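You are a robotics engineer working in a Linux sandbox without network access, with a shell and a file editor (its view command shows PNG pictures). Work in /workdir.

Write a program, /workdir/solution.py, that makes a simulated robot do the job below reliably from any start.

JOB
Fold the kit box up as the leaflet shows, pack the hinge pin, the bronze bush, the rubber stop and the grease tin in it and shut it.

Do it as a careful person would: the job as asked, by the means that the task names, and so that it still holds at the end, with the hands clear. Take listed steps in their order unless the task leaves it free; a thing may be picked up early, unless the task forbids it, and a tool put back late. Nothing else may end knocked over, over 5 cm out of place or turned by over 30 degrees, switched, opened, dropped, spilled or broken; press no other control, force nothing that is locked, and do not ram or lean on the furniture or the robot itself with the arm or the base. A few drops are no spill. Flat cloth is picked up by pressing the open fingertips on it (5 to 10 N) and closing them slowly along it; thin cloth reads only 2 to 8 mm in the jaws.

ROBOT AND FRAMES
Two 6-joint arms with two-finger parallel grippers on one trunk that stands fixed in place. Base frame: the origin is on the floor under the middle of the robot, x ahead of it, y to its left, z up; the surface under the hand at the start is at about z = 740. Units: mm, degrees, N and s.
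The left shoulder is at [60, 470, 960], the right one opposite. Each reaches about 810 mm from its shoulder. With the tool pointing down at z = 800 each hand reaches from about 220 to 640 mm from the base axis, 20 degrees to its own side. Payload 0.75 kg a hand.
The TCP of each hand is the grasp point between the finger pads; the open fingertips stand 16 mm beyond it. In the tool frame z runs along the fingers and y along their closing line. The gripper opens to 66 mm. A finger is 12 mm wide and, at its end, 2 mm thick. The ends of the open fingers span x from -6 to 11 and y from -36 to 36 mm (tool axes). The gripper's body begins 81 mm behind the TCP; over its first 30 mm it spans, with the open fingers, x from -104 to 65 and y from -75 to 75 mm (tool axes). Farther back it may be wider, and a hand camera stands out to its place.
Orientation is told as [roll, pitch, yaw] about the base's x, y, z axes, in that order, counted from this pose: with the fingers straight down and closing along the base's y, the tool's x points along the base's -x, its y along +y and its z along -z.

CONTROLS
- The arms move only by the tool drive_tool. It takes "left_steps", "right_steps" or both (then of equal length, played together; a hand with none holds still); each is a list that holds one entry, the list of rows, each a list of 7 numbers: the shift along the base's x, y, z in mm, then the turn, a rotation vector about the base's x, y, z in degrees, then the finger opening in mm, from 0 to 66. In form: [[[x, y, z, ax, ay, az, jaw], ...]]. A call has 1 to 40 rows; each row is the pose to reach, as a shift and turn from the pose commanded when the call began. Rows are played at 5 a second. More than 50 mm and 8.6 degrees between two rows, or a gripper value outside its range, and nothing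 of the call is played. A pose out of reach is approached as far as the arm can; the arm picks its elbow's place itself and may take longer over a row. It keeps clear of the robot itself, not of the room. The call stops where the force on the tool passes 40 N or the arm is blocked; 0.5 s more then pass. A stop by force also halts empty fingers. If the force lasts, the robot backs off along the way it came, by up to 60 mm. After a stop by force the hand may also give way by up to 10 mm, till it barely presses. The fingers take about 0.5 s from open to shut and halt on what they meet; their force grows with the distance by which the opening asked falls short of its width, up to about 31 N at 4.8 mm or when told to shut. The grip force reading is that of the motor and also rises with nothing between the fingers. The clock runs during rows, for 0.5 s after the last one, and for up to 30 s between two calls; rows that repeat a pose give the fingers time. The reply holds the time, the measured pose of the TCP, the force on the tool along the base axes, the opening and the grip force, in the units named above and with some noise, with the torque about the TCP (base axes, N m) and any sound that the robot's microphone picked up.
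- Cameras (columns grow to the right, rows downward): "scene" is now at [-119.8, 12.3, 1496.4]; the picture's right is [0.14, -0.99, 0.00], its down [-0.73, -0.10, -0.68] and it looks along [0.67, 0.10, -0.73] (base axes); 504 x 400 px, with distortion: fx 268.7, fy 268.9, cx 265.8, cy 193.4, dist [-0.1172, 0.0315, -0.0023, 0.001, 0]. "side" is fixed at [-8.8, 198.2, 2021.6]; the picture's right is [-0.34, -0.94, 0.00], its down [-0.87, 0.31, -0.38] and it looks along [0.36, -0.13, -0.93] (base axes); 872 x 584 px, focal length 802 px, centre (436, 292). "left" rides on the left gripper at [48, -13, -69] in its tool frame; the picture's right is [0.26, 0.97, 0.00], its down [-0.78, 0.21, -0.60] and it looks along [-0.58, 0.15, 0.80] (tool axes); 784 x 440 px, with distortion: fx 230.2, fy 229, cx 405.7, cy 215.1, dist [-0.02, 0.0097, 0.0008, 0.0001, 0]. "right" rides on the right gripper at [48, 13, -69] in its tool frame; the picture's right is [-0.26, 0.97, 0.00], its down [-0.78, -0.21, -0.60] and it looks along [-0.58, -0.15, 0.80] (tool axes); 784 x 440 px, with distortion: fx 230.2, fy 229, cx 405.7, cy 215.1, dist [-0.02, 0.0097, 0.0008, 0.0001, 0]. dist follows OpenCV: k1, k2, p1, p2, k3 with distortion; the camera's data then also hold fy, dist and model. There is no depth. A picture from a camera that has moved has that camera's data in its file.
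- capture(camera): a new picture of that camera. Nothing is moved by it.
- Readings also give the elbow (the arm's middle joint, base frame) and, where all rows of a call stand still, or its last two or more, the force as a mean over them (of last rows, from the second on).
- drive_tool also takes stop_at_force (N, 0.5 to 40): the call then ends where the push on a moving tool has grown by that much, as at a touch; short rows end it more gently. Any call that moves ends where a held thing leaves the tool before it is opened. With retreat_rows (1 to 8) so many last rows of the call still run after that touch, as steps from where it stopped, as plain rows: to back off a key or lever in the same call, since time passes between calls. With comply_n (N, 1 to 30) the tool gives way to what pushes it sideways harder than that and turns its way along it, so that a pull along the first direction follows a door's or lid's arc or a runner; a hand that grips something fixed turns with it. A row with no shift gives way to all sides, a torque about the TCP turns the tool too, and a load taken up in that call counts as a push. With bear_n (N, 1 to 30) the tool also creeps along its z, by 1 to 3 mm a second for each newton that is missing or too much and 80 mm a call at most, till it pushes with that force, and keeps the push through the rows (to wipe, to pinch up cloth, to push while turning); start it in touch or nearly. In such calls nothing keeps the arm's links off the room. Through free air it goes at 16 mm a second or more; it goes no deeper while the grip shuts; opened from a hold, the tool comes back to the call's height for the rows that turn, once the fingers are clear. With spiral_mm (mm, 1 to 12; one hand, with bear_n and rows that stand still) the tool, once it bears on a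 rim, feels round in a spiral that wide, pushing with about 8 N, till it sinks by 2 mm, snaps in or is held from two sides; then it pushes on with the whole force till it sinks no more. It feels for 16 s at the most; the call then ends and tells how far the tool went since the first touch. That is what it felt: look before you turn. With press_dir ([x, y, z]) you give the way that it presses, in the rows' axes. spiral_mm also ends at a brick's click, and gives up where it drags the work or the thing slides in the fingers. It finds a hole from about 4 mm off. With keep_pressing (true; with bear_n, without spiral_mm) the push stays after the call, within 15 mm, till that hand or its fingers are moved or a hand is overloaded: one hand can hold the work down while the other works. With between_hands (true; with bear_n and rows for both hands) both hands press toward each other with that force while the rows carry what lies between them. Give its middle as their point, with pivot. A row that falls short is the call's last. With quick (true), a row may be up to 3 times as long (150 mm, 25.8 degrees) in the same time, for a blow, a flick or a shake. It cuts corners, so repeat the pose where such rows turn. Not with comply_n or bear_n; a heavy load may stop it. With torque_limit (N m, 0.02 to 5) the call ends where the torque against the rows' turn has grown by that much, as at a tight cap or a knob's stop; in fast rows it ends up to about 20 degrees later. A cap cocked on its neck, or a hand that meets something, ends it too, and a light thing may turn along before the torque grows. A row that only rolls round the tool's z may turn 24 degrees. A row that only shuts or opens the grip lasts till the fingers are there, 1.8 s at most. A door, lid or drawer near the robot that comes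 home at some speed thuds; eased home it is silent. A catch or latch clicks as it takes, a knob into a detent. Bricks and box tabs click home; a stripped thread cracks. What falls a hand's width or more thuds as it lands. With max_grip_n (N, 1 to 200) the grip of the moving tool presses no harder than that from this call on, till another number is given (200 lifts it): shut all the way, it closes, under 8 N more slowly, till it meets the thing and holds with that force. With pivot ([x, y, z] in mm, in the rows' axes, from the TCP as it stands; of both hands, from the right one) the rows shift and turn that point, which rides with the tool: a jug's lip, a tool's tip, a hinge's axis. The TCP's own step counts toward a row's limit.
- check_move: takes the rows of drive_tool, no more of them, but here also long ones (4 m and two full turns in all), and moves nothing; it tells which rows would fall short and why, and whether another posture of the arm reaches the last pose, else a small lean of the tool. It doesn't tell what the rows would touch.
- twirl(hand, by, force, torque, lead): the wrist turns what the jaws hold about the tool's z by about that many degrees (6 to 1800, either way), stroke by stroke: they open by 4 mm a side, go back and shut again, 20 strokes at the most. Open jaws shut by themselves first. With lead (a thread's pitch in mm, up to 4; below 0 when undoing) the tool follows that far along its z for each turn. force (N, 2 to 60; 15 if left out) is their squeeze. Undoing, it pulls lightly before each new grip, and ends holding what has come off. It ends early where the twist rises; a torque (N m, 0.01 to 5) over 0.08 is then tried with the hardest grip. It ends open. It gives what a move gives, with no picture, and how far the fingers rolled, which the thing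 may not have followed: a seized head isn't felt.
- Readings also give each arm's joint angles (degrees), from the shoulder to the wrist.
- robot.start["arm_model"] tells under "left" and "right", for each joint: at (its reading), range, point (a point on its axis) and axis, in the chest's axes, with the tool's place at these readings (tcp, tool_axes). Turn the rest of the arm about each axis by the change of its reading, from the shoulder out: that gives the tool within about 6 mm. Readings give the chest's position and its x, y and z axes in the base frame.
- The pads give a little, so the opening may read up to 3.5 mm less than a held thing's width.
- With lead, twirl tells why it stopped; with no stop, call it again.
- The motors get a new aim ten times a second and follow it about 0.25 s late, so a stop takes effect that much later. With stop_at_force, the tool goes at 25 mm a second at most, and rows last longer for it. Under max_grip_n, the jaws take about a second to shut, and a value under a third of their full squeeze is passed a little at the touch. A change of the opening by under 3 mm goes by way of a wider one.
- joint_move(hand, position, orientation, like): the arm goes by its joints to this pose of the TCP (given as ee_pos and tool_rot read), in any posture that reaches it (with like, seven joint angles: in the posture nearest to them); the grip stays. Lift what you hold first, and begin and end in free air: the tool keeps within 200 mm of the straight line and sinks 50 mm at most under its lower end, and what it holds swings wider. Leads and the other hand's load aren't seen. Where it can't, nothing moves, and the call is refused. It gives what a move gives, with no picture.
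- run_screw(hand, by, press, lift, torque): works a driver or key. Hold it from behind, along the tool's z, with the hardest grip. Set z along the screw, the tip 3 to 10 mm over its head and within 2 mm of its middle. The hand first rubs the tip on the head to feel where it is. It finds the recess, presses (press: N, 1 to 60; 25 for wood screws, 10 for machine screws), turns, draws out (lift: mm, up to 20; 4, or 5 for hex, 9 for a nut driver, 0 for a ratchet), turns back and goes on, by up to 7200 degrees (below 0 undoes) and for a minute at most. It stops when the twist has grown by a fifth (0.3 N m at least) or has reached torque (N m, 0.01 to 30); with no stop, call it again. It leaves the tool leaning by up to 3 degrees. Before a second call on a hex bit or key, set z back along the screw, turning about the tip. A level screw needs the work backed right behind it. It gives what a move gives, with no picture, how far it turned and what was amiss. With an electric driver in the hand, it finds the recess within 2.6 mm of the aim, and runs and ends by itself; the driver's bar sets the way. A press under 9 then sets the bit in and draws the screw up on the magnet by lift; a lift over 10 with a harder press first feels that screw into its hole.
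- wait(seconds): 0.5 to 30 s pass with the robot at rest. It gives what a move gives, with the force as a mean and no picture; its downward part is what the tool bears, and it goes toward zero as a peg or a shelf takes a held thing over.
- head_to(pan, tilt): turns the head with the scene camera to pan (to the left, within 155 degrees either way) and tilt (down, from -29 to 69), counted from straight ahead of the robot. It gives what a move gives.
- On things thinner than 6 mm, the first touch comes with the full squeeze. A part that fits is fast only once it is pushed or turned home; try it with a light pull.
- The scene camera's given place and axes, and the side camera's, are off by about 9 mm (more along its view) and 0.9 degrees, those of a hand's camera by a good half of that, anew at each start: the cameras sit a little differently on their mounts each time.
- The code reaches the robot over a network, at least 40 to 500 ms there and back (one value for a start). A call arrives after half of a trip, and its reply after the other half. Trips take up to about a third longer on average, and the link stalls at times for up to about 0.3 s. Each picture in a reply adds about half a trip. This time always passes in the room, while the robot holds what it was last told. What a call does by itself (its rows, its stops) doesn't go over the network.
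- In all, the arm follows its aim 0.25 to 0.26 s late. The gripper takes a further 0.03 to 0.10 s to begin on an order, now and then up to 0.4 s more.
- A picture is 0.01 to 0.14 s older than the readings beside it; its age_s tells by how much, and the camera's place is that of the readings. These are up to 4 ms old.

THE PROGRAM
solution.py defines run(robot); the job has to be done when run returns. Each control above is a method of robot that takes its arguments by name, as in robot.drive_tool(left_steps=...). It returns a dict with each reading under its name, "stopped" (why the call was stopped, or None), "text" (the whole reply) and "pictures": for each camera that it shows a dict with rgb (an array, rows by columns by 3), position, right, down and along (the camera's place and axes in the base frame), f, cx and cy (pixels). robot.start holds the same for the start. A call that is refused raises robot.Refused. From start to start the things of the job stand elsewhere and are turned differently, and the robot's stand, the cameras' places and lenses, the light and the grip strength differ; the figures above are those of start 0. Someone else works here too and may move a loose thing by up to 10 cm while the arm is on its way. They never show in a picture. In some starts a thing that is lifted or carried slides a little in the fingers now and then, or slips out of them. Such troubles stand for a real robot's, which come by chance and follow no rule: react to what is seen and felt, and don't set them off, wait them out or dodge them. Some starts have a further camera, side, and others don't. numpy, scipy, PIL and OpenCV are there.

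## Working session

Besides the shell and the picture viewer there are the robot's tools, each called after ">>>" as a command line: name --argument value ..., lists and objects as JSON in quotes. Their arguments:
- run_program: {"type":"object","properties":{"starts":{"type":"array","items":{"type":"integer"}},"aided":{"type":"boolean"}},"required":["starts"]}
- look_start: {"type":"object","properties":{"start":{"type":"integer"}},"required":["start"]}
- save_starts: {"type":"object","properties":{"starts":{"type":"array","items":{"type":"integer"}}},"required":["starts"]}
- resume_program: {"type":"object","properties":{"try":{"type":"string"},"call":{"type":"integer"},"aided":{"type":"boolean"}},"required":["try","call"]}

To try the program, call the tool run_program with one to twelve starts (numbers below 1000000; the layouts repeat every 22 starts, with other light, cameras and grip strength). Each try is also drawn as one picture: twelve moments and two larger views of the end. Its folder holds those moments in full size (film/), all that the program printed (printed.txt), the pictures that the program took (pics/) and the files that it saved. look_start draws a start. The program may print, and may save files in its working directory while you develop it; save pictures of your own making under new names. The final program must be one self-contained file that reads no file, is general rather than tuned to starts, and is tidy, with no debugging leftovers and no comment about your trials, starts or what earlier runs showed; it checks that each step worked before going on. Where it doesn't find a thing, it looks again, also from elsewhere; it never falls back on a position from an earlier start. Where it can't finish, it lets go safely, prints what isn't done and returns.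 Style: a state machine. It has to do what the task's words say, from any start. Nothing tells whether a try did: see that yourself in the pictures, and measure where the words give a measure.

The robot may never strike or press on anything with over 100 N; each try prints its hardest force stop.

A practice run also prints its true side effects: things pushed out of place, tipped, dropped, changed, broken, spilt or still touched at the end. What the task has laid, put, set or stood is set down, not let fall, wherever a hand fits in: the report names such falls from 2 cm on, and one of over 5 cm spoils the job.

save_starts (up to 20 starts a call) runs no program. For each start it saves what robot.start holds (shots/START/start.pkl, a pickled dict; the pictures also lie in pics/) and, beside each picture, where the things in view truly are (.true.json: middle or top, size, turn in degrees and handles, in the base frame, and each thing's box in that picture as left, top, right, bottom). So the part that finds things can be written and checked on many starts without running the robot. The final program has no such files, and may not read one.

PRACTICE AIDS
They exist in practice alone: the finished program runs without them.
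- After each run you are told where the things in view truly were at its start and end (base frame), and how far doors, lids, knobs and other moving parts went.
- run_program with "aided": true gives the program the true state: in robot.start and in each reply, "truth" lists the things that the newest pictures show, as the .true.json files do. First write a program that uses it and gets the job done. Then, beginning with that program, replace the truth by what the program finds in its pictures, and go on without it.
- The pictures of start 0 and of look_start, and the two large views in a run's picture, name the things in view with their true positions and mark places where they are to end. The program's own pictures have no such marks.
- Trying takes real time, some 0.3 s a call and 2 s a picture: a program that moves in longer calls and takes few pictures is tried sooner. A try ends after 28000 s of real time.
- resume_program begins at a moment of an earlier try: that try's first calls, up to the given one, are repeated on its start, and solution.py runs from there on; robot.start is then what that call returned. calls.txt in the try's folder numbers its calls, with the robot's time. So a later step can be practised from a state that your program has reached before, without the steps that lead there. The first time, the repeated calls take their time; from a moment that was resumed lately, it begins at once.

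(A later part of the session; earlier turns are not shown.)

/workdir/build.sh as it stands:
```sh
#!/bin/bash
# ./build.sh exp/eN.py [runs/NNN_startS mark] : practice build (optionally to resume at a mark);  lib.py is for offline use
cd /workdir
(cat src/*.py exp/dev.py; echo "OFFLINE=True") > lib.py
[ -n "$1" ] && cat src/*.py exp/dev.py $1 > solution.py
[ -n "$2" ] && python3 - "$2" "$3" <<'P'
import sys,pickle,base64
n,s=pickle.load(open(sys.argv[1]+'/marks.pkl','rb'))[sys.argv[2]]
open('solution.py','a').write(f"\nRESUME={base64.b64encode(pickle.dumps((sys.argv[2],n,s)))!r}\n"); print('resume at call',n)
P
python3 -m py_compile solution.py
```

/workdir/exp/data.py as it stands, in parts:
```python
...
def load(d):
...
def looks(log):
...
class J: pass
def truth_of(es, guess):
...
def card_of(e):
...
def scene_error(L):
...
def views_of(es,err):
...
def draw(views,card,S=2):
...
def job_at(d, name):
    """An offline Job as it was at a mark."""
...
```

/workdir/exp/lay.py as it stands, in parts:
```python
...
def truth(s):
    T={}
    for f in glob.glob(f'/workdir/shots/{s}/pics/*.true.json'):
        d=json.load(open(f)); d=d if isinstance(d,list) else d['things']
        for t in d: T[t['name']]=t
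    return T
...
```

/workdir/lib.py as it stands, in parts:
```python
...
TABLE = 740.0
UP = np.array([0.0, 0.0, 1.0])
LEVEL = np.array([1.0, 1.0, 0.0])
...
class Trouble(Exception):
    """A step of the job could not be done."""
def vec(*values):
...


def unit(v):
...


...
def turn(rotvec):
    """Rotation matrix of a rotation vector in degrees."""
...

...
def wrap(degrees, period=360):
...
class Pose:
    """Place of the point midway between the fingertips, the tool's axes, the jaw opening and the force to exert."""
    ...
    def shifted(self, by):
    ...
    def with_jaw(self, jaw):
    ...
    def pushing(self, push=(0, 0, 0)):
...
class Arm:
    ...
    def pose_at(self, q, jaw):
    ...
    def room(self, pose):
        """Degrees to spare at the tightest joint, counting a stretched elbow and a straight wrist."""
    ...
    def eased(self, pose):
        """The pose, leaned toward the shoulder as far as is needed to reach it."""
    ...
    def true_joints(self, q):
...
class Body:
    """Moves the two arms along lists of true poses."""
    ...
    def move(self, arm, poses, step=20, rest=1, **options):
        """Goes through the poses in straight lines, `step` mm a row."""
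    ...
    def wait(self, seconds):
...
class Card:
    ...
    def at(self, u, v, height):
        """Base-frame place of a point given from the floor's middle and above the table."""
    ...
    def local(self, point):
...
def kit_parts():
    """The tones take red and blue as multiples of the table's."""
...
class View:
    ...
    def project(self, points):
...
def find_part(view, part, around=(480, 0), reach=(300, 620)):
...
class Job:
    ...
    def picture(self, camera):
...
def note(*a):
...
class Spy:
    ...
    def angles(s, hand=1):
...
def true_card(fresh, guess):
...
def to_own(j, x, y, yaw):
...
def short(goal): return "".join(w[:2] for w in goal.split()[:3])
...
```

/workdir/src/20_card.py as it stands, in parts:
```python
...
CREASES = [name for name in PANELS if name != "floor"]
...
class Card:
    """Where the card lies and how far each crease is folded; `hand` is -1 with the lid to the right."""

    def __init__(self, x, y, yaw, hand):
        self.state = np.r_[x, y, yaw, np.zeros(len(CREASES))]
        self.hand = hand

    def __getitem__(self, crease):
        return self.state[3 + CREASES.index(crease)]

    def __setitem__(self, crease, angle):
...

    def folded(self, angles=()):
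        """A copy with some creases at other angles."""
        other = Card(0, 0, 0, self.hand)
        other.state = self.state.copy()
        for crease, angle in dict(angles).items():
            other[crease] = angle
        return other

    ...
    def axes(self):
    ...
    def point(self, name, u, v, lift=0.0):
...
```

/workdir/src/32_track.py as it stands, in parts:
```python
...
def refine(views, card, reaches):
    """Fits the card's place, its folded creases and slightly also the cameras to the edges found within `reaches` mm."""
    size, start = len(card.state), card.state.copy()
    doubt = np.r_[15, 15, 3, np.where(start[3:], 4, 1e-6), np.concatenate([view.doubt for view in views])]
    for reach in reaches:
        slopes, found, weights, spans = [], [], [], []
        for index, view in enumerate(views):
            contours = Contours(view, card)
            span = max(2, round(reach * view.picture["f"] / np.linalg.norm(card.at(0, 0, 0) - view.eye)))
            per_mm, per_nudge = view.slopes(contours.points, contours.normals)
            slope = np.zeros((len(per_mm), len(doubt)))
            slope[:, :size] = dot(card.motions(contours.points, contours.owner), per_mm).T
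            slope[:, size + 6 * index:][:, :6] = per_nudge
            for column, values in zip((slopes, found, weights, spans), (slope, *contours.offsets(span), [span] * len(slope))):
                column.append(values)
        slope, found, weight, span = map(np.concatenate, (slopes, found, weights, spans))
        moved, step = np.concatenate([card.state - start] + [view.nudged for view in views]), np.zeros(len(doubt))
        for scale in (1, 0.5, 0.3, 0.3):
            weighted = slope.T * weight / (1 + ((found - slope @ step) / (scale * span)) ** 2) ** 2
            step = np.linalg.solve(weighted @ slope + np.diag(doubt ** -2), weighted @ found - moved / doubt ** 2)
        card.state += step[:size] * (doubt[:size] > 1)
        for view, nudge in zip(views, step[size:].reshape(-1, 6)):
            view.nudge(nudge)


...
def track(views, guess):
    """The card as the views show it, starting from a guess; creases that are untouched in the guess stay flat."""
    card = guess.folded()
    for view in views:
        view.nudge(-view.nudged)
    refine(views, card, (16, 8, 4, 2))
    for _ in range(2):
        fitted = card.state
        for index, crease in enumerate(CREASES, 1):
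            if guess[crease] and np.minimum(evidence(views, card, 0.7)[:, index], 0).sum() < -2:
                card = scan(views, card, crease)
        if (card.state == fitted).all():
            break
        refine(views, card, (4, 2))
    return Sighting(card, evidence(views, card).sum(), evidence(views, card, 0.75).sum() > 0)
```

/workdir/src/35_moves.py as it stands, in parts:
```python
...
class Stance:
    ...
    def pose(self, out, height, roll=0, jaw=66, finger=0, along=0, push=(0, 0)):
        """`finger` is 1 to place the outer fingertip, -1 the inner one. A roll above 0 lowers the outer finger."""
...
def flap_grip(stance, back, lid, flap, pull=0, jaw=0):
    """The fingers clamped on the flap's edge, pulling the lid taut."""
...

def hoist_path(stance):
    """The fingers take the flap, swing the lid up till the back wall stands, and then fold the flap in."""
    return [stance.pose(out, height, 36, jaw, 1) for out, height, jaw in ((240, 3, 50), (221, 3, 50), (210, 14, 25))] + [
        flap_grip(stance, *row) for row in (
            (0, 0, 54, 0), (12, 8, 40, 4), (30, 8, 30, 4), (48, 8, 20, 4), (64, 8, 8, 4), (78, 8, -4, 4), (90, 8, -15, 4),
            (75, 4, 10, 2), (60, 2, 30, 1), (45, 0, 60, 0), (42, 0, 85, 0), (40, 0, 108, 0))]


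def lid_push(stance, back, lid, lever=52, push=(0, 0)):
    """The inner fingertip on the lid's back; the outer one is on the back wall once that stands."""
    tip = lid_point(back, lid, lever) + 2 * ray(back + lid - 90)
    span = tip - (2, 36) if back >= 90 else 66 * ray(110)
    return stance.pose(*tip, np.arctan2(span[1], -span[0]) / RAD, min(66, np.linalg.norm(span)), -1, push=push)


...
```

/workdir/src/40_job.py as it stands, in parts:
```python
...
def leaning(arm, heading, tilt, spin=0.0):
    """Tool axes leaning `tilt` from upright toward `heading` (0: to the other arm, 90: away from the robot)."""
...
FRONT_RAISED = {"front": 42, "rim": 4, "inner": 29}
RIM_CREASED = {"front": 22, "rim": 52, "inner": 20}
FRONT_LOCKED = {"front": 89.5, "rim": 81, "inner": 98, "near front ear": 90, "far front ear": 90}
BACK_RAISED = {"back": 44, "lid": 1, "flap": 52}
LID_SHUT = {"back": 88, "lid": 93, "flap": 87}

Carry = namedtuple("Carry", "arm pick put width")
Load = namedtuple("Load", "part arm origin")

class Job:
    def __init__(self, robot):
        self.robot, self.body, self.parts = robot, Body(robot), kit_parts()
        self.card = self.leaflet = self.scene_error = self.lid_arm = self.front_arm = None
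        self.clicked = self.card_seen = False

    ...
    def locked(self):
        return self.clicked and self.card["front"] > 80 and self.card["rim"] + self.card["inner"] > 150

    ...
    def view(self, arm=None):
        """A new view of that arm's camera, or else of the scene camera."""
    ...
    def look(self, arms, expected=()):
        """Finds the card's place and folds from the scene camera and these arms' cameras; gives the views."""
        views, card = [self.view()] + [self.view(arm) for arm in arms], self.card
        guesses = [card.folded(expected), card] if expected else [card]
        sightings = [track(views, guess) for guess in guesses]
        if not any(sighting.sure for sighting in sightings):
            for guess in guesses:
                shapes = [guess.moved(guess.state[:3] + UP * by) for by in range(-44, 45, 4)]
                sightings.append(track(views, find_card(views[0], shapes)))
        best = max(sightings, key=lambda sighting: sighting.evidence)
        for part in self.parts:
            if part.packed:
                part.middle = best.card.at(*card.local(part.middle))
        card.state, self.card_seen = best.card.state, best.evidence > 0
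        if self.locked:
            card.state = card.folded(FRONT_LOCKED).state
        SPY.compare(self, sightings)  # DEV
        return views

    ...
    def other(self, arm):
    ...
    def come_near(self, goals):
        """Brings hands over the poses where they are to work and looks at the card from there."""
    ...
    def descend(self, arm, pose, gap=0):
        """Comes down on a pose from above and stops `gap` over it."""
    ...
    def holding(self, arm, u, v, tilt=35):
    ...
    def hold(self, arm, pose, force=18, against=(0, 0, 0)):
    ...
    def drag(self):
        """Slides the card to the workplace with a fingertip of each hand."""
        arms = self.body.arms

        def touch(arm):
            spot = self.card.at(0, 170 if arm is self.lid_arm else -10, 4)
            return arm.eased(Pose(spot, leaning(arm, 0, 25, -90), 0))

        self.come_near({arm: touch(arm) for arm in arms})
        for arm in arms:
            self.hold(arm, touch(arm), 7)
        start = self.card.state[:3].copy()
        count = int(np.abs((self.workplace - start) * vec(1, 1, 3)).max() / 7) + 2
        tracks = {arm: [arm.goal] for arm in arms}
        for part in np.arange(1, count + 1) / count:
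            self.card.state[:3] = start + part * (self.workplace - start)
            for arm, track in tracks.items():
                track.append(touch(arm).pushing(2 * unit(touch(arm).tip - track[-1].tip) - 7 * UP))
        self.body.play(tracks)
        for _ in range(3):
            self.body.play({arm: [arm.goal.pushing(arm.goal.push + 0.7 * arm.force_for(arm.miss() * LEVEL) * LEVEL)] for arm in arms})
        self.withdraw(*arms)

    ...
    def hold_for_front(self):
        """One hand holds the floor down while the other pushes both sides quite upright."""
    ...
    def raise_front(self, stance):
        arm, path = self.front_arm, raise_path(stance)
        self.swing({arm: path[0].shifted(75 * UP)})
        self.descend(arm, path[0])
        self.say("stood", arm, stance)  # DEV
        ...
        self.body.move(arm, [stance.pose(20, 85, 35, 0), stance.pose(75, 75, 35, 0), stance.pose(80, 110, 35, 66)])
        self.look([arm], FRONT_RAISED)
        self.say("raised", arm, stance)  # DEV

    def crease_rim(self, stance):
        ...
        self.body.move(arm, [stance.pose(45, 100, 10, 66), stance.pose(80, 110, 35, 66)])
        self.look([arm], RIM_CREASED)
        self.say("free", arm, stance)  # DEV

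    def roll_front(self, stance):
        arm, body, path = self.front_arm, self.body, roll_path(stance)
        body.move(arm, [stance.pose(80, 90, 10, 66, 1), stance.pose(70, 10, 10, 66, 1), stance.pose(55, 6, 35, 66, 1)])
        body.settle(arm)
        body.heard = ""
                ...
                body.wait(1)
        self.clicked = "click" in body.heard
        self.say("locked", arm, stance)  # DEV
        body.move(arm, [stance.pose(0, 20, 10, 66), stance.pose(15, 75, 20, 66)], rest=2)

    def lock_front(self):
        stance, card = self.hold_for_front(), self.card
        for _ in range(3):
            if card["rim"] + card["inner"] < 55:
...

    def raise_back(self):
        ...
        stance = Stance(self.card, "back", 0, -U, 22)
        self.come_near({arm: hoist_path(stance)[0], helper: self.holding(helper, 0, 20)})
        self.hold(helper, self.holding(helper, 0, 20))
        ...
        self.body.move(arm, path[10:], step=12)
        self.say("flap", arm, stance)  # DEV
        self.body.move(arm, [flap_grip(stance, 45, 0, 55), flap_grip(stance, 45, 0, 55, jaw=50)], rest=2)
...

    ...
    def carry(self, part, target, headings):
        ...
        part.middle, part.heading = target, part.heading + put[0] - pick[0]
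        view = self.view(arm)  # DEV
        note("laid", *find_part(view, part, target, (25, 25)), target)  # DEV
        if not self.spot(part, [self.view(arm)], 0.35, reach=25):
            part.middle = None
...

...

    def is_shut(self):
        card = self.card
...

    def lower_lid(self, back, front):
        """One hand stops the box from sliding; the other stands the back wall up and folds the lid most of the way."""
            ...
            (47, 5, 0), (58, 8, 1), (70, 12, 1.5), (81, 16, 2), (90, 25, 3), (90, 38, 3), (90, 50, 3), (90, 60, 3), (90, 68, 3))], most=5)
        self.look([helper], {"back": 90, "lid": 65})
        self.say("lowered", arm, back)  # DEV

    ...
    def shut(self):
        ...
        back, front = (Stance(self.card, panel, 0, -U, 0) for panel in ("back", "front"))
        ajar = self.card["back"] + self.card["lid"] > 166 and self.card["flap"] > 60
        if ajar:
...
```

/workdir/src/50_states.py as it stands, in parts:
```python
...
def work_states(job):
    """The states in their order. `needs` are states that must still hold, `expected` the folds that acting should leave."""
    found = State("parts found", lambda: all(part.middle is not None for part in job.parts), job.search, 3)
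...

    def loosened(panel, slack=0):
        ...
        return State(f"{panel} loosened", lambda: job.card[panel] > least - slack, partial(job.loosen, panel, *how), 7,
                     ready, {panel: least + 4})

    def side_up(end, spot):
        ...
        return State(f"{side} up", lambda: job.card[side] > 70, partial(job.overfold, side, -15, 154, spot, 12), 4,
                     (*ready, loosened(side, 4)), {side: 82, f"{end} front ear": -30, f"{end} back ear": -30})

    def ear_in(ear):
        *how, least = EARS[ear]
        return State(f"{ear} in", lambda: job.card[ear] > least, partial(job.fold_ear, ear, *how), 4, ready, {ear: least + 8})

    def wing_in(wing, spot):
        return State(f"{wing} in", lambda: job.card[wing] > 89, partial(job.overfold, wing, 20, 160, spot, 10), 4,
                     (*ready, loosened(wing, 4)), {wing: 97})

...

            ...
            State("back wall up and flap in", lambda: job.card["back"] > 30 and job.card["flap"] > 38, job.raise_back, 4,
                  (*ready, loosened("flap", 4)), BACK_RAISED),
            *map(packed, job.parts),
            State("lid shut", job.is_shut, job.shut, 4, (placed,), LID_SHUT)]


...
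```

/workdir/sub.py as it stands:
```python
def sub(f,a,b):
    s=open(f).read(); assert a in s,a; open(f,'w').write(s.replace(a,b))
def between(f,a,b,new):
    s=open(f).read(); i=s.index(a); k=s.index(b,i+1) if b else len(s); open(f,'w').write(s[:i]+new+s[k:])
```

```bash
cd /workdir && sed -n 572,584p runs/053_start28/calls.txt | tr '\n' ';'; echo; awk '{d=$2-p; p=$2; if (d>16) printf "%s:%d ",$1,d}' runs/053_start28/calls.txt; echo; cd exp; cat > t8.py <<'E'
from data import *
import os
for d in sorted(os.listdir('../runs')):
    if not d.startswith(sys.argv[1]): continue
    last={}
    for e in pickle.load(open(f'../runs/{d}/log.pkl','rb')):
        for k,t in e['true'].items():
            if 'kit' in k: continue
            c=np.array(t['centre'])
            if k in last and np.linalg.norm(c-last[k])>3 and c[2]<752: print(d,e['tag'],e['n'],e['camera'],k,last[k],'->',c)
            last[k]=c
E
python3 t8.py 053; cat > t9.py <<'E'
from data import *
d=sys.argv[1]; a,b=int(sys.argv[3]),int(sys.argv[4]); j=job_at(d,sys.argv[5]); arm=getattr(j.body,sys.argv[2])
for c in pickle.load(open(f'../runs/{d}/calls.pkl','rb')):
    c=c[arm.name]
    if a<=c['n']<=b: print(c['n'],f"{c['t']:.0f}",j.card.local(arm.pose_at(arm.true_joints(c['q']),0).tip),'cmd',j.card.local(arm.pose_at(arm.true_joints(c['cmd']),0).tip),'F',c['F'],'jaw',c['jaw'],'q',c['q'].round())
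E
python3 t9.py 053_start28 left 573 583 bawaup0; python3 t9.py 053_start23 left 152 159 nesilo0; grep '^!92' ../runs/053_start26/notes.txt
```

```text
572 1298.6 s capture;573 1299.4 s capture;574 1306.7 s drive_tool;575 1307.2 s capture;576 1307.9 s capture;577 1308.8 s capture;578 1311.9 s drive_tool;579 1313.6 s drive_tool;580 1316.1 s drive_tool;581 1318.7 s drive_tool;582 1321.9 s drive_tool;583 1325.0 s drive_tool;584 1329.8 s drive_tool;

053_start24 romafo0 58 left rubber stop [490. 270. 750.] -> [489. 313. 750.]
053_start24 romafo1 79 left grease tin [381. 247. 750.] -> [376. 351. 750.]
053_start25 romafo0 75 left grease tin [283. 247. 750.] -> [376. 428. 750.]
053_start26 romafo0 56 right hinge pin [ 400. -342.  750.] -> [ 369. -414.  750.]
053_start26 romafo1 75 left rubber stop [407. 264. 750.] -> [407. 343. 750.]
053_start28 romafo0 59 left grease tin [372. 304. 750.] -> [375. 345. 750.]
053_start29 hipipa0 646 scene hinge pin [ 478. -336.  750.] -> [ 538. -256.  750.]
574 1307 [  1.2 -29.7 101.1] cmd [  4.8 -25.1 109.7] F [-7.7  6.9  1.5] jaw 0.0 q [37. 32. 91. 39. 45.  8.]
578 1312 [-0.7 20.1  9.7] cmd [ 4.2 26.7 20.6] F [-7.4  6.9  5.3] jaw 0.0 q [42. 48. 82. 45. 37.  5.]
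579 1314 [-0.9 18.4  7.8] cmd [-13.9   8.2 -21.6] F [ 2.1 -0.7 26.8] jaw 0.0 q [42. 48. 83. 45. 37.  4.]
580 1316 [-0.8 18.1  7.4] cmd [-13.9   8.2 -21.6] F [ 1.7  0.  27.7] jaw 0.0 q [42. 48. 83. 45. 37.  4.]
581 1319 [-0.6 19.8  7.9] cmd [-13.9   8.2 -21.6] F [ 0.2 -2.4  1.2] jaw 0.0 q [42. 48. 83. 45. 36.  3.]
582 1322 [ 16.7  -0.8 102.3] cmd [  4.1 -13.4  83.7] F [ 9.2 -6.9 -4.9] jaw 11.6 q [39. 35. 87. 42. 41.  6.]
583 1325 [ 16.4  -1.6 102.1] cmd [  4.1 -13.4  83.7] F [ 7.3 -6.7 -3.7] jaw 11.6 q [39. 35. 87. 42. 41.  6.]
152 294 [-114.6  -61.9   99.7] cmd [-111.6  -54.4  107.4] F [-4.6  8.9  0.6] jaw 66.1 q [ 60.  24.  98.  -4.  56. -33.]
155 297 [-113.5  -12.6    7.7] cmd [-113.1   -7.8   12.8] F [-1.8  4.4  3.1] jaw 66.1 q [ 62.  41.  87.  -4.  50. -29.]
156 298 [-113.8  -12.3    0.7] cmd [-120.9  -23.8  -16.5] F [ 3.8 -5.2 24.1] jaw 65.5 q [ 62.  41.  88.  -4.  49. -30.]
157 304 [-115.7  -12.2    0.5] cmd [-120.9  -23.8  -16.5] F [-0.5 -0.9 24.5] jaw 58.4 q [ 62.  41.  88.  -4.  49. -30.]
158 308 [-113.4   -9.5   15.9] cmd [-101.5  -12.2    6.9] F [ 4.9 -8.9  0.2] jaw 54.9 q [ 51.  52.  69.  22.  76. -52.]
159 311 [-87. -13.  74.] cmd [-79.3  -3.2  99.6] F [-2.2 -0.2 -5.6] jaw 65.5 q [ 49.  49.  62.  21.  86. -50.]
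!92: left hand out of reach, approached as far as the arm can: row 2 (row 2: joint 2 at its end (1 is at the shoulder); short by 7.0 mm and 1.0 degrees)
```

```bash
cd /workdir/exp; cat > t10.py <<'E'
from data import *
import os,collections
S=collections.defaultdict(list)
for d in sorted(os.listdir('../runs')):
    if d[:3] not in sys.argv[1:]: continue
    marks=sorted((n,k) for k,(n,_) in pickle.load(open(f'../runs/{d}/marks.pkl','rb')).items()); M=collections.defaultdict(list)
    for c in pickle.load(open(f'../runs/{d}/calls.pkl','rb')):
        tag=[k for n,k in marks if n<c['left']['n']][-1]
        M[tag].append(max(np.linalg.norm(c[a]['F']) for a in c))
    for k,v in M.items(): S[k[:-1]].append((max(v),np.median(v)))
for k,v in S.items(): print(k,np.sort(np.array(v)[:,0]).round().astype(int)[-8:], np.median(np.array(v)[:,1]).round())
E
python3 t10.py 052 053
```

```text
cafo [12 12 12 13 13 14 19 22] 9.0
romafo [ 8  9  9 10 10 11 11] 6.0
bowire [16 16 16 16 17 19 22 25] 10.0
fasilo [27 27 27 27 28 28 29 29] 10.0
nesilo [27 28 28 29 29 30 30 31] 9.0
inlo [29 29 30 30 30 30 30 31] 9.0
fawilo [26 26 26 27 27 28 28 30] 9.0
newilo [26 28 29 30 30 30 31 32] 8.0
fllo [26 26 27 29 29 30 30 32] 9.0
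nesiup [27 27 27 28 28 28 29 32] 20.0
fasiup [22 23 23 24 24 25 26 29] 22.0
nebaea [22 23 23 24 25 25 26 28] 23.0
fabaea [20 21 22 22 23 23 24 26] 20.0
nefrea [21 21 21 21 22 22 23 25] 20.0
fafrea [21 22 22 23 23 24 25 26] 21.0
frwalo [23 24 24 25 26 28 29 33] 20.0
newiin [21 21 21 21 21 22 22 23] 20.0
fawiin [21 21 21 22 22 24 25 26] 19.0
bawaup [28 29 29 30 31 31 33 35] 25.0
hipipa [17 17 18 19 19 20 20 22] 7.0
brbupa [13 14 17 17 19 20 20 21] 8.0
rustpa [ 9 11 11 11 12 13 18 18] 6.0
grtipa [ 9 10 17 18 19 19 21 23] 6.0
lish [15 15 16 16 16 16 16 17] 9.0
end [5 5 6 6 6 6 6 7] 6.0
pafo [13] 7.0
```

```bash
cd /workdir/exp; cat > t11.py <<'E'
from data import *
import os
tiles=[]
for d in sorted(os.listdir('../runs')):
    if d[:3] not in sys.argv[1:]: continue
    L=looks(load(d)); err=scene_error(L); out=[]; seen=set()
    for k,es in L.items():
        e=es[0]; parts=[p for p in kit_parts() if short(p.name+' packed')==e['tag'][:-1]]
        if not parts or e['camera']=='scene' or e['tag'] in seen: continue
        seen.add(e['tag']); p=parts[0]; t=e['true'].get(p.name)
        if not t: continue
        j=J(); j.frame_error=e['frame_error']; at=to_own(j,*t['centre'][:2],t['yaw']); v=views_of(es[:1],err)[0]
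        s,m,h=find_part(v,p,at,(130,130)); out.append(f"{p.name.split()[1]} {s:.2f} {(turn(UP*-at[2])@(m-at)*LEVEL)[:2].round().astype(int)} {wrap(h-at[2],180) if p.length>p.width else 0:.0f}")
        if 'pin' in p.name:
            c=v.project(vec(*at[:2],750)); tiles.append(cv2.getRectSubPix(v.picture['rgb'][...,::-1].copy(),(200,200),tuple(c)))
    print(d,' | '.join(out))
tiles+=[tiles[0]*0]*(-len(tiles)%6)
cv2.imwrite('../pics/m.png',np.vstack([np.hstack(tiles[i:i+6]) for i in range(0,len(tiles),6)]))
E
python3 t11.py 052 053
```

```text
052_start22 pin 0.94 [ 5 -7] 1 | bush 0.98 [-1  0] 0 | stop 0.99 [-1  0] 1 | tin 0.91 [-1  0] 0
052_start23 
052_start27 pin 0.95 [-3 -6] 1
052_start32 pin 0.99 [-3 -2] 1 | bush 0.98 [-6 -1] 0 | stop 0.91 [3 0] -0 | tin 0.88 [ 0 -1] 0
053_start23 pin 0.93 [ 2 -5] -1 | bush 0.97 [3 2] 0 | stop 0.89 [3 1] 2 | tin 0.96 [ 2 -2] 0
053_start24 pin 0.95 [-3 -6] 2 | bush 0.91 [3 1] 0 | stop 0.91 [-1  3] -1 | tin 0.90 [ 1 -3] 0
053_start25 pin 0.99 [-3 -5] -2 | bush 0.97 [ 1 -4] 0 | stop 0.89 [-3 -2] 1 | tin 0.95 [0 1] 0
053_start26 pin 0.88 [ 2 -6] 0 | bush 0.98 [-1 -3] 0 | stop 0.85 [-3  2] 1 | tin 0.94 [-2  1] 0
053_start27 pin 0.94 [-4 -6] 2 | bush 0.97 [1 3] 0 | stop 0.91 [-3  2] -1 | tin 0.96 [-2 -3] 0
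053_start28 pin 0.95 [ 0 -4] 0 | bush 0.97 [-1  2] 0 | stop 0.90 [-6 -4] 2 | tin 0.96 [-1  0] 0
053_start29 pin 0.89 [ 1 -6] 1 | pin 0.98 [-2 -6] 1 | bush 0.97 [1 1] 0 | stop 0.98 [2 1] 0 | tin 0.95 [0 1] 0
053_start31 pin 0.92 [ 2 -7] -2 | bush 0.98 [ 0 -2] 0 | stop 0.97 [ 4 -4] 0 | tin 0.72 [ 0 -4] 0
```

View /workdir/pics/m.png

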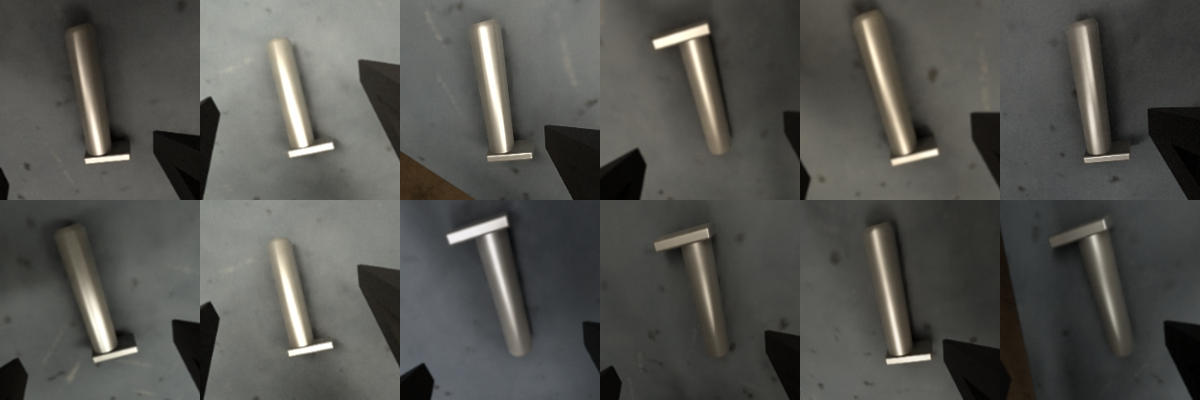

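```bash
cd /workdir && python3 - <<'E'
from sub import *
f='src/20_card.py'
sub(f,'''    """Where the card lies and how far each crease is folded; `hand` is -1 with the lid to the right."""
''','''    """Where the card lies and how far each crease is folded.

    `hand` is -1 with the lid to the right; `fixed` names the creases that the tabs hold."""
''')
sub(f,"        self.hand = hand\n","        self.hand, self.fixed = hand, ()\n")
sub(f,"        other.state = self.state.copy()\n","        other.state, other.fixed = self.state.copy(), self.fixed\n")
sub(f,"    def folded(self, angles=()):",'''    def is_free(self, crease):
        """Whether a crease can move: it has been folded and is not held."""
        return self[crease] != 0 and crease not in self.fixed

    def folded(self, angles=()):''')
f='src/32_track.py'
sub(f,"np.where(start[3:], 4, 1e-6)","[4 if card.is_free(crease) else 1e-6 for crease in CREASES]")
sub(f,"if guess[crease] and","if guess.is_free(crease) and")
sub(f,"; creases that are untouched in the guess stay flat.",".")
sub(f,"its folded creases","its free creases")
f='src/40_job.py'
sub(f,'FRONT_LOCKED = {"front": 89.5, "rim": 81, "inner": 98, "near front ear": 90, "far front ear": 90}','HELD_BY_TABS = {"rim": 81, "inner": 98, "near front ear": 90, "far front ear": 90}\nFRONT_LOCKED = {"front": 89.5, "near side": 90, "far side": 90, **HELD_BY_TABS}\nFRONT_SPRUNG = {"front": 46, "rim": 56, "inner": 35}')
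sub(f,'LID_SHUT = {"back": 88, "lid": 93, "flap": 87}\n','LID_SHUT = {"back": 88, "lid": 93, "flap": 87}\nLID_AJAR = {"back": 84, "lid": 80, "flap": 90}\nLID_SPRUNG = {"back": 52, "lid": 35, "flap": 55}\n')
sub(f,"self.clicked = self.card_seen = False","self.card_seen = False")
sub(f,'return self.clicked and self.card["front"] > 80 and self.card["rim"] + self.card["inner"] > 150','return bool(self.card.fixed) and self.card["front"] > 70')
sub(f,'''        guesses = [card.folded(expected), card] if expected else [card]
''','''        guesses = [card.folded(angles) for angles in (*expected, {})]
''')
sub(f,'''        if self.locked:
            card.state = card.folded(FRONT_LOCKED).state
''','')
sub(f,'''from the scene camera and these arms' cameras; gives the views."""''','''from the scene camera and these arms' cameras; gives the views.

        `expected` lists the likely changes of the folds."""''')
sub(f,"self.look([arm], FRONT_RAISED)","self.look([arm], [FRONT_RAISED])")
sub(f,"self.look([arm], RIM_CREASED)","self.look([arm], [RIM_CREASED])")
sub(f,'self.look([helper], {"back": 90, "lid": 65})','self.look([helper], [{"back": 90, "lid": 65}])')
sub(f,'''        self.clicked = "click" in body.heard
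''','''        if "click" in body.heard:
            self.card.state, self.card.fixed = self.card.folded(FRONT_LOCKED).state, tuple(HELD_BY_TABS)
''')
sub(f,'''        stance, card = self.hold_for_front(), self.card
''','''        self.card.fixed = ()
        stance, card = self.hold_for_front(), self.card
''')
sub(f,'''        body.move(arm, [stance.pose(80, 90, 10, 66, 1), stance.pose(70, 10, 10, 66, 1), stance.pose(55, 6, 35, 66, 1)])
''','''        out = np.interp(self.card["front"], (30, 45), (70, 46))
        body.move(arm, [stance.pose(out + 8, 90, 10, 66, 1), stance.pose(out, 10, 10, 66, 1), stance.pose(out - 15, 6, 35, 66, 1)])
''')
# drag
between(f,"        def touch(arm):","        self.come_near({arm: touch",'''        def touch(arm, farther):
            spot = self.card.at(0, 170 + farther if arm is self.lid_arm else -10 - farther, 4)
            return arm.eased(Pose(spot, leaning(arm, 0, 25, -90), 0))

        touches = {arm: partial(touch, arm, max((0, 45, 90), key=lambda way: min(12, arm.room(touch(arm, way))))) for arm in arms}
''')
sub(f,"self.come_near({arm: touch(arm) for arm in arms})","self.come_near({arm: touches[arm]() for arm in arms})")
sub(f,"self.hold(arm, touch(arm), 7)","self.hold(arm, touches[arm](), 7)")
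sub(f,"                track.append(touch(arm).pushing(2 * unit(touch(arm).tip - track[-1].tip) - 7 * UP))","                pose = touches[arm]()\n                track.append(pose.pushing(2 * unit(pose.tip - track[-1].tip) - 7 * UP))")
# hoist
between('src/35_moves.py',"def hoist_path(stance):","def lid_push(",'''def flap_approach(stance, back, lid, flap):
    """The fingers scoop the flap off the table, or else come at it edge on, and clamp it."""
    grip = flap_grip(stance, back, lid, max(flap, 54 - back - lid))
    if back + lid < 6:
        return [stance.pose(out, height, 36, jaw, 1) for out, height, jaw in ((240, 3, 50), (221, 3, 50), (210, 14, 25))] + [grip]
    return [grip.shifted(-30 * grip.axes[:, 2]).with_jaw(66), grip.with_jaw(66), grip]


def hoist_path(stance, start):
    """The fingers swing the lid up by its flap till the back wall stands."""
    return [flap_grip(stance, back, 8, flap, 4) for back, flap in ((12, 40), (30, 30), (48, 20), (64, 8), (78, -4), (90, -15))
            if back > min(start, 80)]


def flap_path(stance):
    """They come halfway back down and fold the flap in."""
    return [flap_grip(stance, *row) for row in ((75, 4, 10, 2), (60, 2, 30, 1), (45, 0, 60), (42, 0, 85), (40, 0, 108))]


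''')
between(f,"        self.come_near({arm: hoist_path","        self.say(\"flap\"",'''        approach = partial(flap_approach, stance, *(self.card[crease] for crease in ("back", "lid", "flap")))
        self.come_near({arm: approach()[0], helper: self.holding(helper, 0, 20)})
        self.hold(helper, self.holding(helper, 0, 20), 14)
        SPY.stance = stance  # DEV
        self.descend(arm, approach()[0])
        self.body.move(arm, approach()[1:], step=6, rest=3)
        self.say(f"gripped {stance.lean}", arm, stance)  # DEV
        self.body.move(arm, [arm.eased(pose) for pose in hoist_path(stance, self.card["back"])], step=12)
        self.body.wait(10)
        self.say("top", arm, stance)  # DEV
        self.body.move(arm, [arm.eased(pose) for pose in flap_path(stance)], step=12)
''')
between(f,"    def is_shut(self):","    def lower_lid(",'''    def flap_is_inside(self):
        _, v, height = self.card.local(self.card.point("flap", 0, 308.5))
        return v > -76 and height < 47

    def is_shut(self):
        card = self.card
        return self.flap_is_inside() and card["back"] > 80 and card["back"] + card["lid"] > 176

''')
sub(f,'ajar = self.card["back"] + self.card["lid"] > 166 and self.card["flap"] > 60','ajar = self.flap_is_inside()')
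sub(f,'''        view = self.view(arm)  # DEV
        note("laid", *find_part(view, part, target, (25, 25)), target)  # DEV
''','')
f='src/50_states.py'
sub(f,"ready, {panel: least + 4})","ready, [{panel: least + 4}])")
sub(f,'{side: 82, f"{end} front ear": -30, f"{end} back ear": -30})','[{side: 82, f"{end} front ear": -30, f"{end} back ear": -30}])')
sub(f,"{ear: least + 8})","[{ear: least + 8}])")
sub(f,"{wing: 97})","[{wing: 97}])")
sub(f,"FRONT_LOCKED)","[FRONT_SPRUNG, RIM_CREASED])")
sub(f,"BACK_RAISED)","[BACK_RAISED])")
sub(f,"LID_SHUT)","[LID_SHUT, LID_AJAR, LID_SPRUNG])")
sub(f,"`expected` the folds that acting should leave","`expected` the folds that acting may leave")
open('exp/faults.py','w').write('''UNTIL = None; MOST = 3
LAYOUTS = %r
_play, _say0 = Body.play, Job.say
def pending():
    if "faults" not in SPY.__dict__:
        c = SPY.first_place; SPY.faults = list(FAULTS.get(min(LAYOUTS, key=lambda k: np.hypot(*(np.array(LAYOUTS[k]) - c))), ()))
    return SPY.faults
_fe = frame_error
def frame_error(j):
    SPY.first_place = true_card(SPY.true, j.card).state[:2]; SPY.job = j; _fe(j)
def _faulty_say(j, tag, arm, stance):
    _say0(j, tag, arm, stance)
    if tag.split()[0] in pending(): pending().remove(tag.split()[0]); raise Trouble("injected at " + tag)
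def _faulty_play(b, tracks, **kw):
    if b.load and SPY.job.locked:
        arm = b.load.arm; tr = tracks[arm]; z = np.array([p.tip[2] - TABLE for p in tr])
        for f in pending():
            if f.split("@")[0] in b.load.part.name.split() and z.max() > 55:
                pending().remove(f); high = np.nonzero(z > 55)[0]
                i = dict(top=z.argmax(), box=high[-1], climb=high[0])[f.split("@")[1]]
                _play(b, {arm: tr[:i + 1]}); _play(b, {arm: [tr[i].with_jaw(66)] * 3}); _play(b, {arm: [tr[i]] * 4})
                raise Trouble(f"injected {f} {SPY.job.card.local(tr[i].tip)}")
    return _play(b, tracks, **kw)
Body.play, Job.say = _faulty_play, _faulty_say
''' % {s: next(t['centre'][:2] for g in sorted(__import__('glob').glob(f'shots/{s}/pics/*.true.json')) for t in (lambda j: j if isinstance(j,list) else j['things'])(__import__('json').load(open(g))) if t['name']=='kit box') for s in range(22)})
E
./build.sh; cd exp; cat > t12.py <<'E'
from data import *
import os
for d in sys.argv[1:]:
    L=looks(load(d)); err=scene_error(L)
    for tag,ex in (('frwalo0',[FRONT_SPRUNG,RIM_CREASED]),('lish0',[LID_SHUT,LID_AJAR,LID_SPRUNG])):
        k=max(k for k in L if L[k][0]['tag']==tag); c=card_of(L[k][0]).folded(FRONT_LOCKED); c.fixed=tuple(HELD_BY_TABS); vs=views_of(L[k],err); t=time.time()
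        R=[track(vs,c.folded(a)) for a in ex+[{}]]; b=max(R,key=lambda r:r[1]).card
        print(d,tag,[round(r[1]) for r in R],[f"{n}={b[n]:.0f}" for n in ('front','back','lid','flap')],f"{time.time()-t:.0f}s")
E
export OMP_NUM_THREADS=1; (python3 t12.py 053_start2{3,4,5} 052_start32 > /tmp/a.txt 2>&1 &  python3 t12.py 053_start2{6,8,9} 052_start22 > /tmp/b.txt 2>&1; wait); cat /tmp/a.txt /tmp/b.txt
```

```text
053_start23 frwalo0 [290, 302, 310] ['front=88', 'back=0', 'lid=0', 'flap=20'] 2s
053_start23 lish0 [184, 83, 52, 102] ['front=89', 'back=90', 'lid=92', 'flap=87'] 10s
053_start24 frwalo0 [308, 312, 326] ['front=88', 'back=0', 'lid=0', 'flap=24'] 2s
053_start24 lish0 [155, 151, 103, 155] ['front=88', 'back=90', 'lid=87', 'flap=124'] 11s
053_start25 frwalo0 [282, 293, 300] ['front=88', 'back=0', 'lid=0', 'flap=24'] 2s
053_start25 lish0 [256, 140, 115, 127] ['front=89', 'back=87', 'lid=95', 'flap=87'] 12s
052_start32 frwalo0 [296, 307, 310] ['front=88', 'back=0', 'lid=0', 'flap=22'] 2s
052_start32 lish0 [233, 134, 191, 129] ['front=90', 'back=87', 'lid=93', 'flap=87'] 11s
053_start26 frwalo0 [295, 308, 319] ['front=88', 'back=0', 'lid=0', 'flap=22'] 2s
053_start26 lish0 [242, 122, 133, 120] ['front=89', 'back=86', 'lid=96', 'flap=87'] 14s
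053_start28 frwalo0 [295, 305, 312] ['front=88', 'back=0', 'lid=0', 'flap=22'] 2s
053_start28 lish0 [214, 138, 65, 142] ['front=89', 'back=91', 'lid=91', 'flap=87'] 16s
053_start29 frwalo0 [297, 311, 312] ['front=88', 'back=0', 'lid=0', 'flap=24'] 2s
053_start29 lish0 [194, 110, 201, 84] ['front=89', 'back=85', 'lid=98', 'flap=60'] 12s
052_start22 frwalo0 [303, 320, 329] ['front=89', 'back=0', 'lid=0', 'flap=25'] 2s
052_start22 lish0 [221, 143, 253, 97] ['front=91', 'back=84', 'lid=97', 'flap=62'] 11s
```

```bash
cd /workdir/exp; cat > t13.py <<'E'
from data import *
rows=[]
for d in sys.argv[1:]:
    L=looks(load(d)); err=scene_error(L)
    k=max(k for k in L if L[k][0]['tag']=='lish0'); c=card_of(L[k][0]).folded(FRONT_LOCKED); c.fixed=tuple(HELD_BY_TABS); vs=views_of(L[k],err)
    r=track(vs,c.folded(LID_SHUT)); tr=truth_of(L[k],r.card)[0]; print(c.state[:3],r.card.state.round(),'\n',tr.state.round(),[v.nudged for v in vs]); rows.append(draw(vs,r.card,1))
cv2.imwrite('../pics/m.png',np.vstack(rows))
E
python3 t13.py 053_start24 053_start29
```

```text
[408.8  52.    0.3] [403.  58.   1.  89.  81.  98.  85.  90.  64.  90.  90.  99. 124.  89.  90.  95. 100.] 
 [402.  61.   1.  90.  80.  98.  85.  94.  86.  92.  90.  99.  95.  91.  90.  95.  98.] [array([-0.1, -0.3, -0.1, -0. ,  0. , -0. ]), array([-0. ,  1.3,  2. , -0.3, -0. , -0. ]), array([ 0.3, -0.7,  0.5, -0.2, -0.1, -0.1])]
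[409.  -44.9  -0.6] [407. -51.   0.  88.  81.  98.  90.  92.  87.  91.  90.  98.  93.  90.  90.  94.  97.] 
 [406. -52.   1.  90.  81.  98.  90.  94.  86.  91.  90.  98.  96.  90.  90.  94.  98.] [array([ 0.2,  0.1,  0.2,  0. , -0. ,  0. ]), array([-0.1,  0.1,  0.3,  0. ,  0. , -0.1]), array([-0.3, -0.3,  0.8,  0.2,  0. ,  0.1])]
```

View /workdir/pics/m.png

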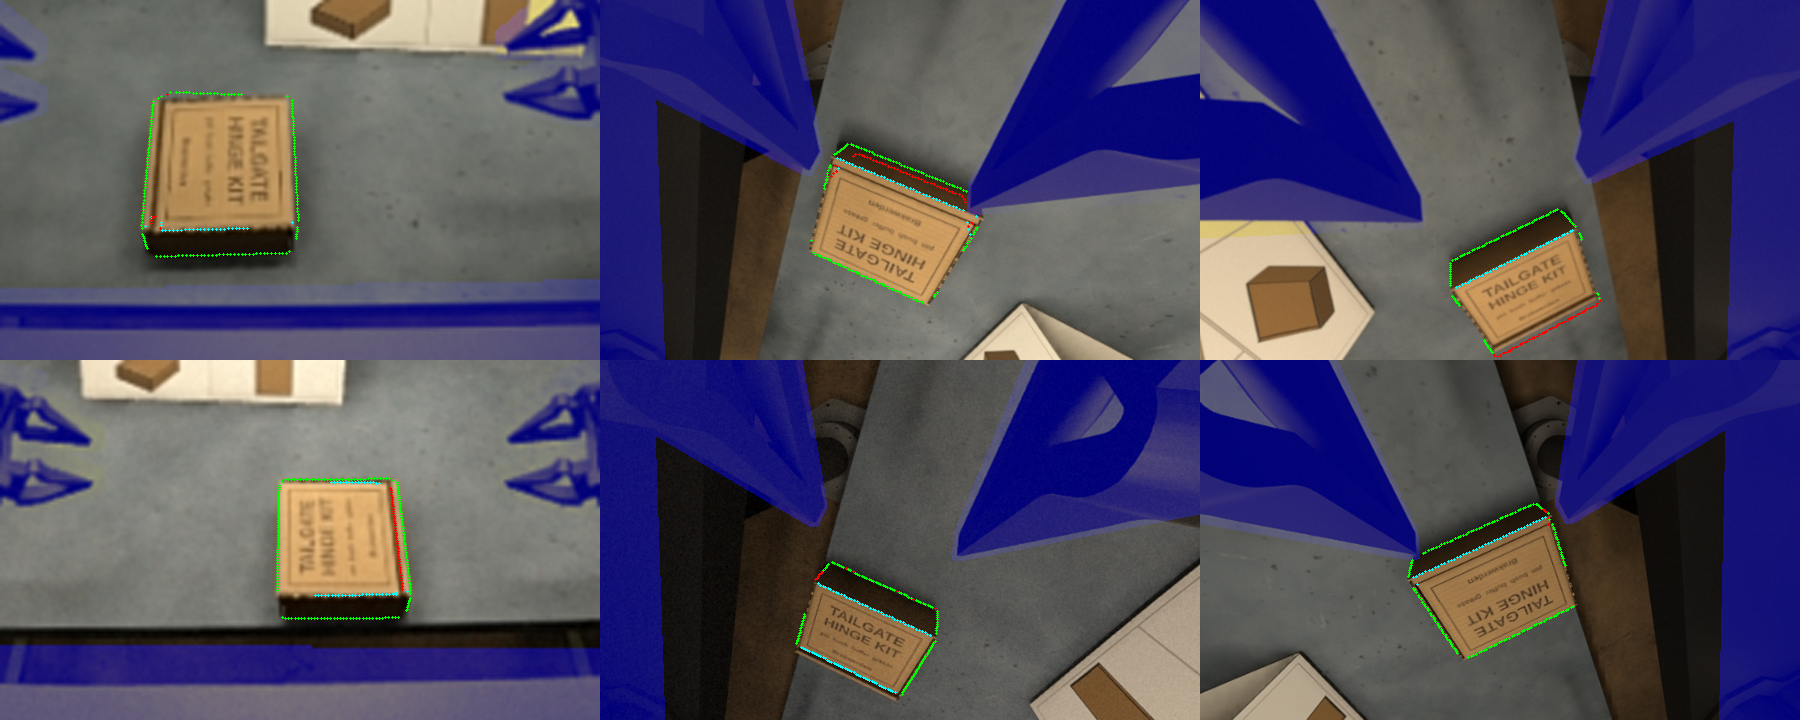

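```bash
cd /workdir && python3 - <<'E'
from sub import *
sub('src/20_card.py','''        for crease, angle in dict(angles).items():
            other[crease] = angle
''','''        for crease in set(angles) - set(self.fixed):
            other[crease] = angles[crease]
''')
E
./build.sh; cd exp; cat > t12.py <<'E'
from data import *
for d in sys.argv[1:]:
    L=looks(load(d)); err=scene_error(L)
    k=max(k for k in L if L[k][0]['tag']=='lish0'); c=card_of(L[k][0]).folded(FRONT_LOCKED); vs=views_of(L[k],err); out=[]
    for b,l in ((87.6,94),(88,91),(87,88),(85,86),(84,82),(83,78)):
        g=c.folded(dict(back=b,lid=l,flap=87)); g.fixed=CREASES; r=track(vs,g); out.append((round(r[1]),int(r[2])))
        if l==94: g=r.card; g.fixed=tuple(HELD_BY_TABS); f=track(vs,g)
    print(d,out,'free',round(f[1]),[f"{n}={f.card[n]:.0f}" for n in ('front','back','lid','flap')])
E
export OMP_NUM_THREADS=1; (python3 t12.py 053_start2{3,4,5,7} 052_start32 > /tmp/a.txt 2>&1 &  python3 t12.py 053_start2{6,8,9} 053_start31 052_start22 > /tmp/b.txt 2>&1; wait); cat /tmp/a.txt /tmp/b.txt
```

```text
053_start23 [(222, 1), (161, 1), (122, 0), (111, 0), (113, 0), (100, 0)] free 178 ['front=89', 'back=90', 'lid=92', 'flap=87']
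053_start24 [(219, 1), (180, 1), (123, 0), (113, 0), (113, 0), (99, 0)] free 228 ['front=88', 'back=88', 'lid=93', 'flap=85']
053_start25 [(228, 1), (145, 1), (142, 1), (116, 0), (118, 0), (115, 0)] free 256 ['front=89', 'back=87', 'lid=95', 'flap=87']
053_start27 [(218, 1), (165, 1), (122, 0), (103, 0), (99, 0), (89, 0)] free 185 ['front=94', 'back=85', 'lid=97', 'flap=60']
052_start32 [(238, 1), (219, 1), (156, 1), (144, 0), (119, 0), (94, 0)] free 251 ['front=89', 'back=86', 'lid=94', 'flap=86']
053_start26 [(211, 1), (152, 1), (125, 0), (105, 0), (101, 0), (96, 0)] free 197 ['front=92', 'back=84', 'lid=97', 'flap=59']
053_start28 [(236, 1), (155, 1), (138, 0), (110, 0), (117, 0), (108, 0)] free 215 ['front=89', 'back=91', 'lid=91', 'flap=87']
053_start29 [(207, 1), (156, 1), (110, 0), (100, 0), (102, 0), (77, 0)] free 188 ['front=88', 'back=91', 'lid=91', 'flap=87']
053_start31 [(237, 1), (152, 1), (141, 0), (111, 0), (109, 0), (102, 0)] free 204 ['front=88', 'back=91', 'lid=91', 'flap=87']
052_start22 [(240, 1), (178, 1), (125, 0), (113, 0), (119, 0), (102, 0)] free 221 ['front=88', 'back=90', 'lid=91', 'flap=87']
```

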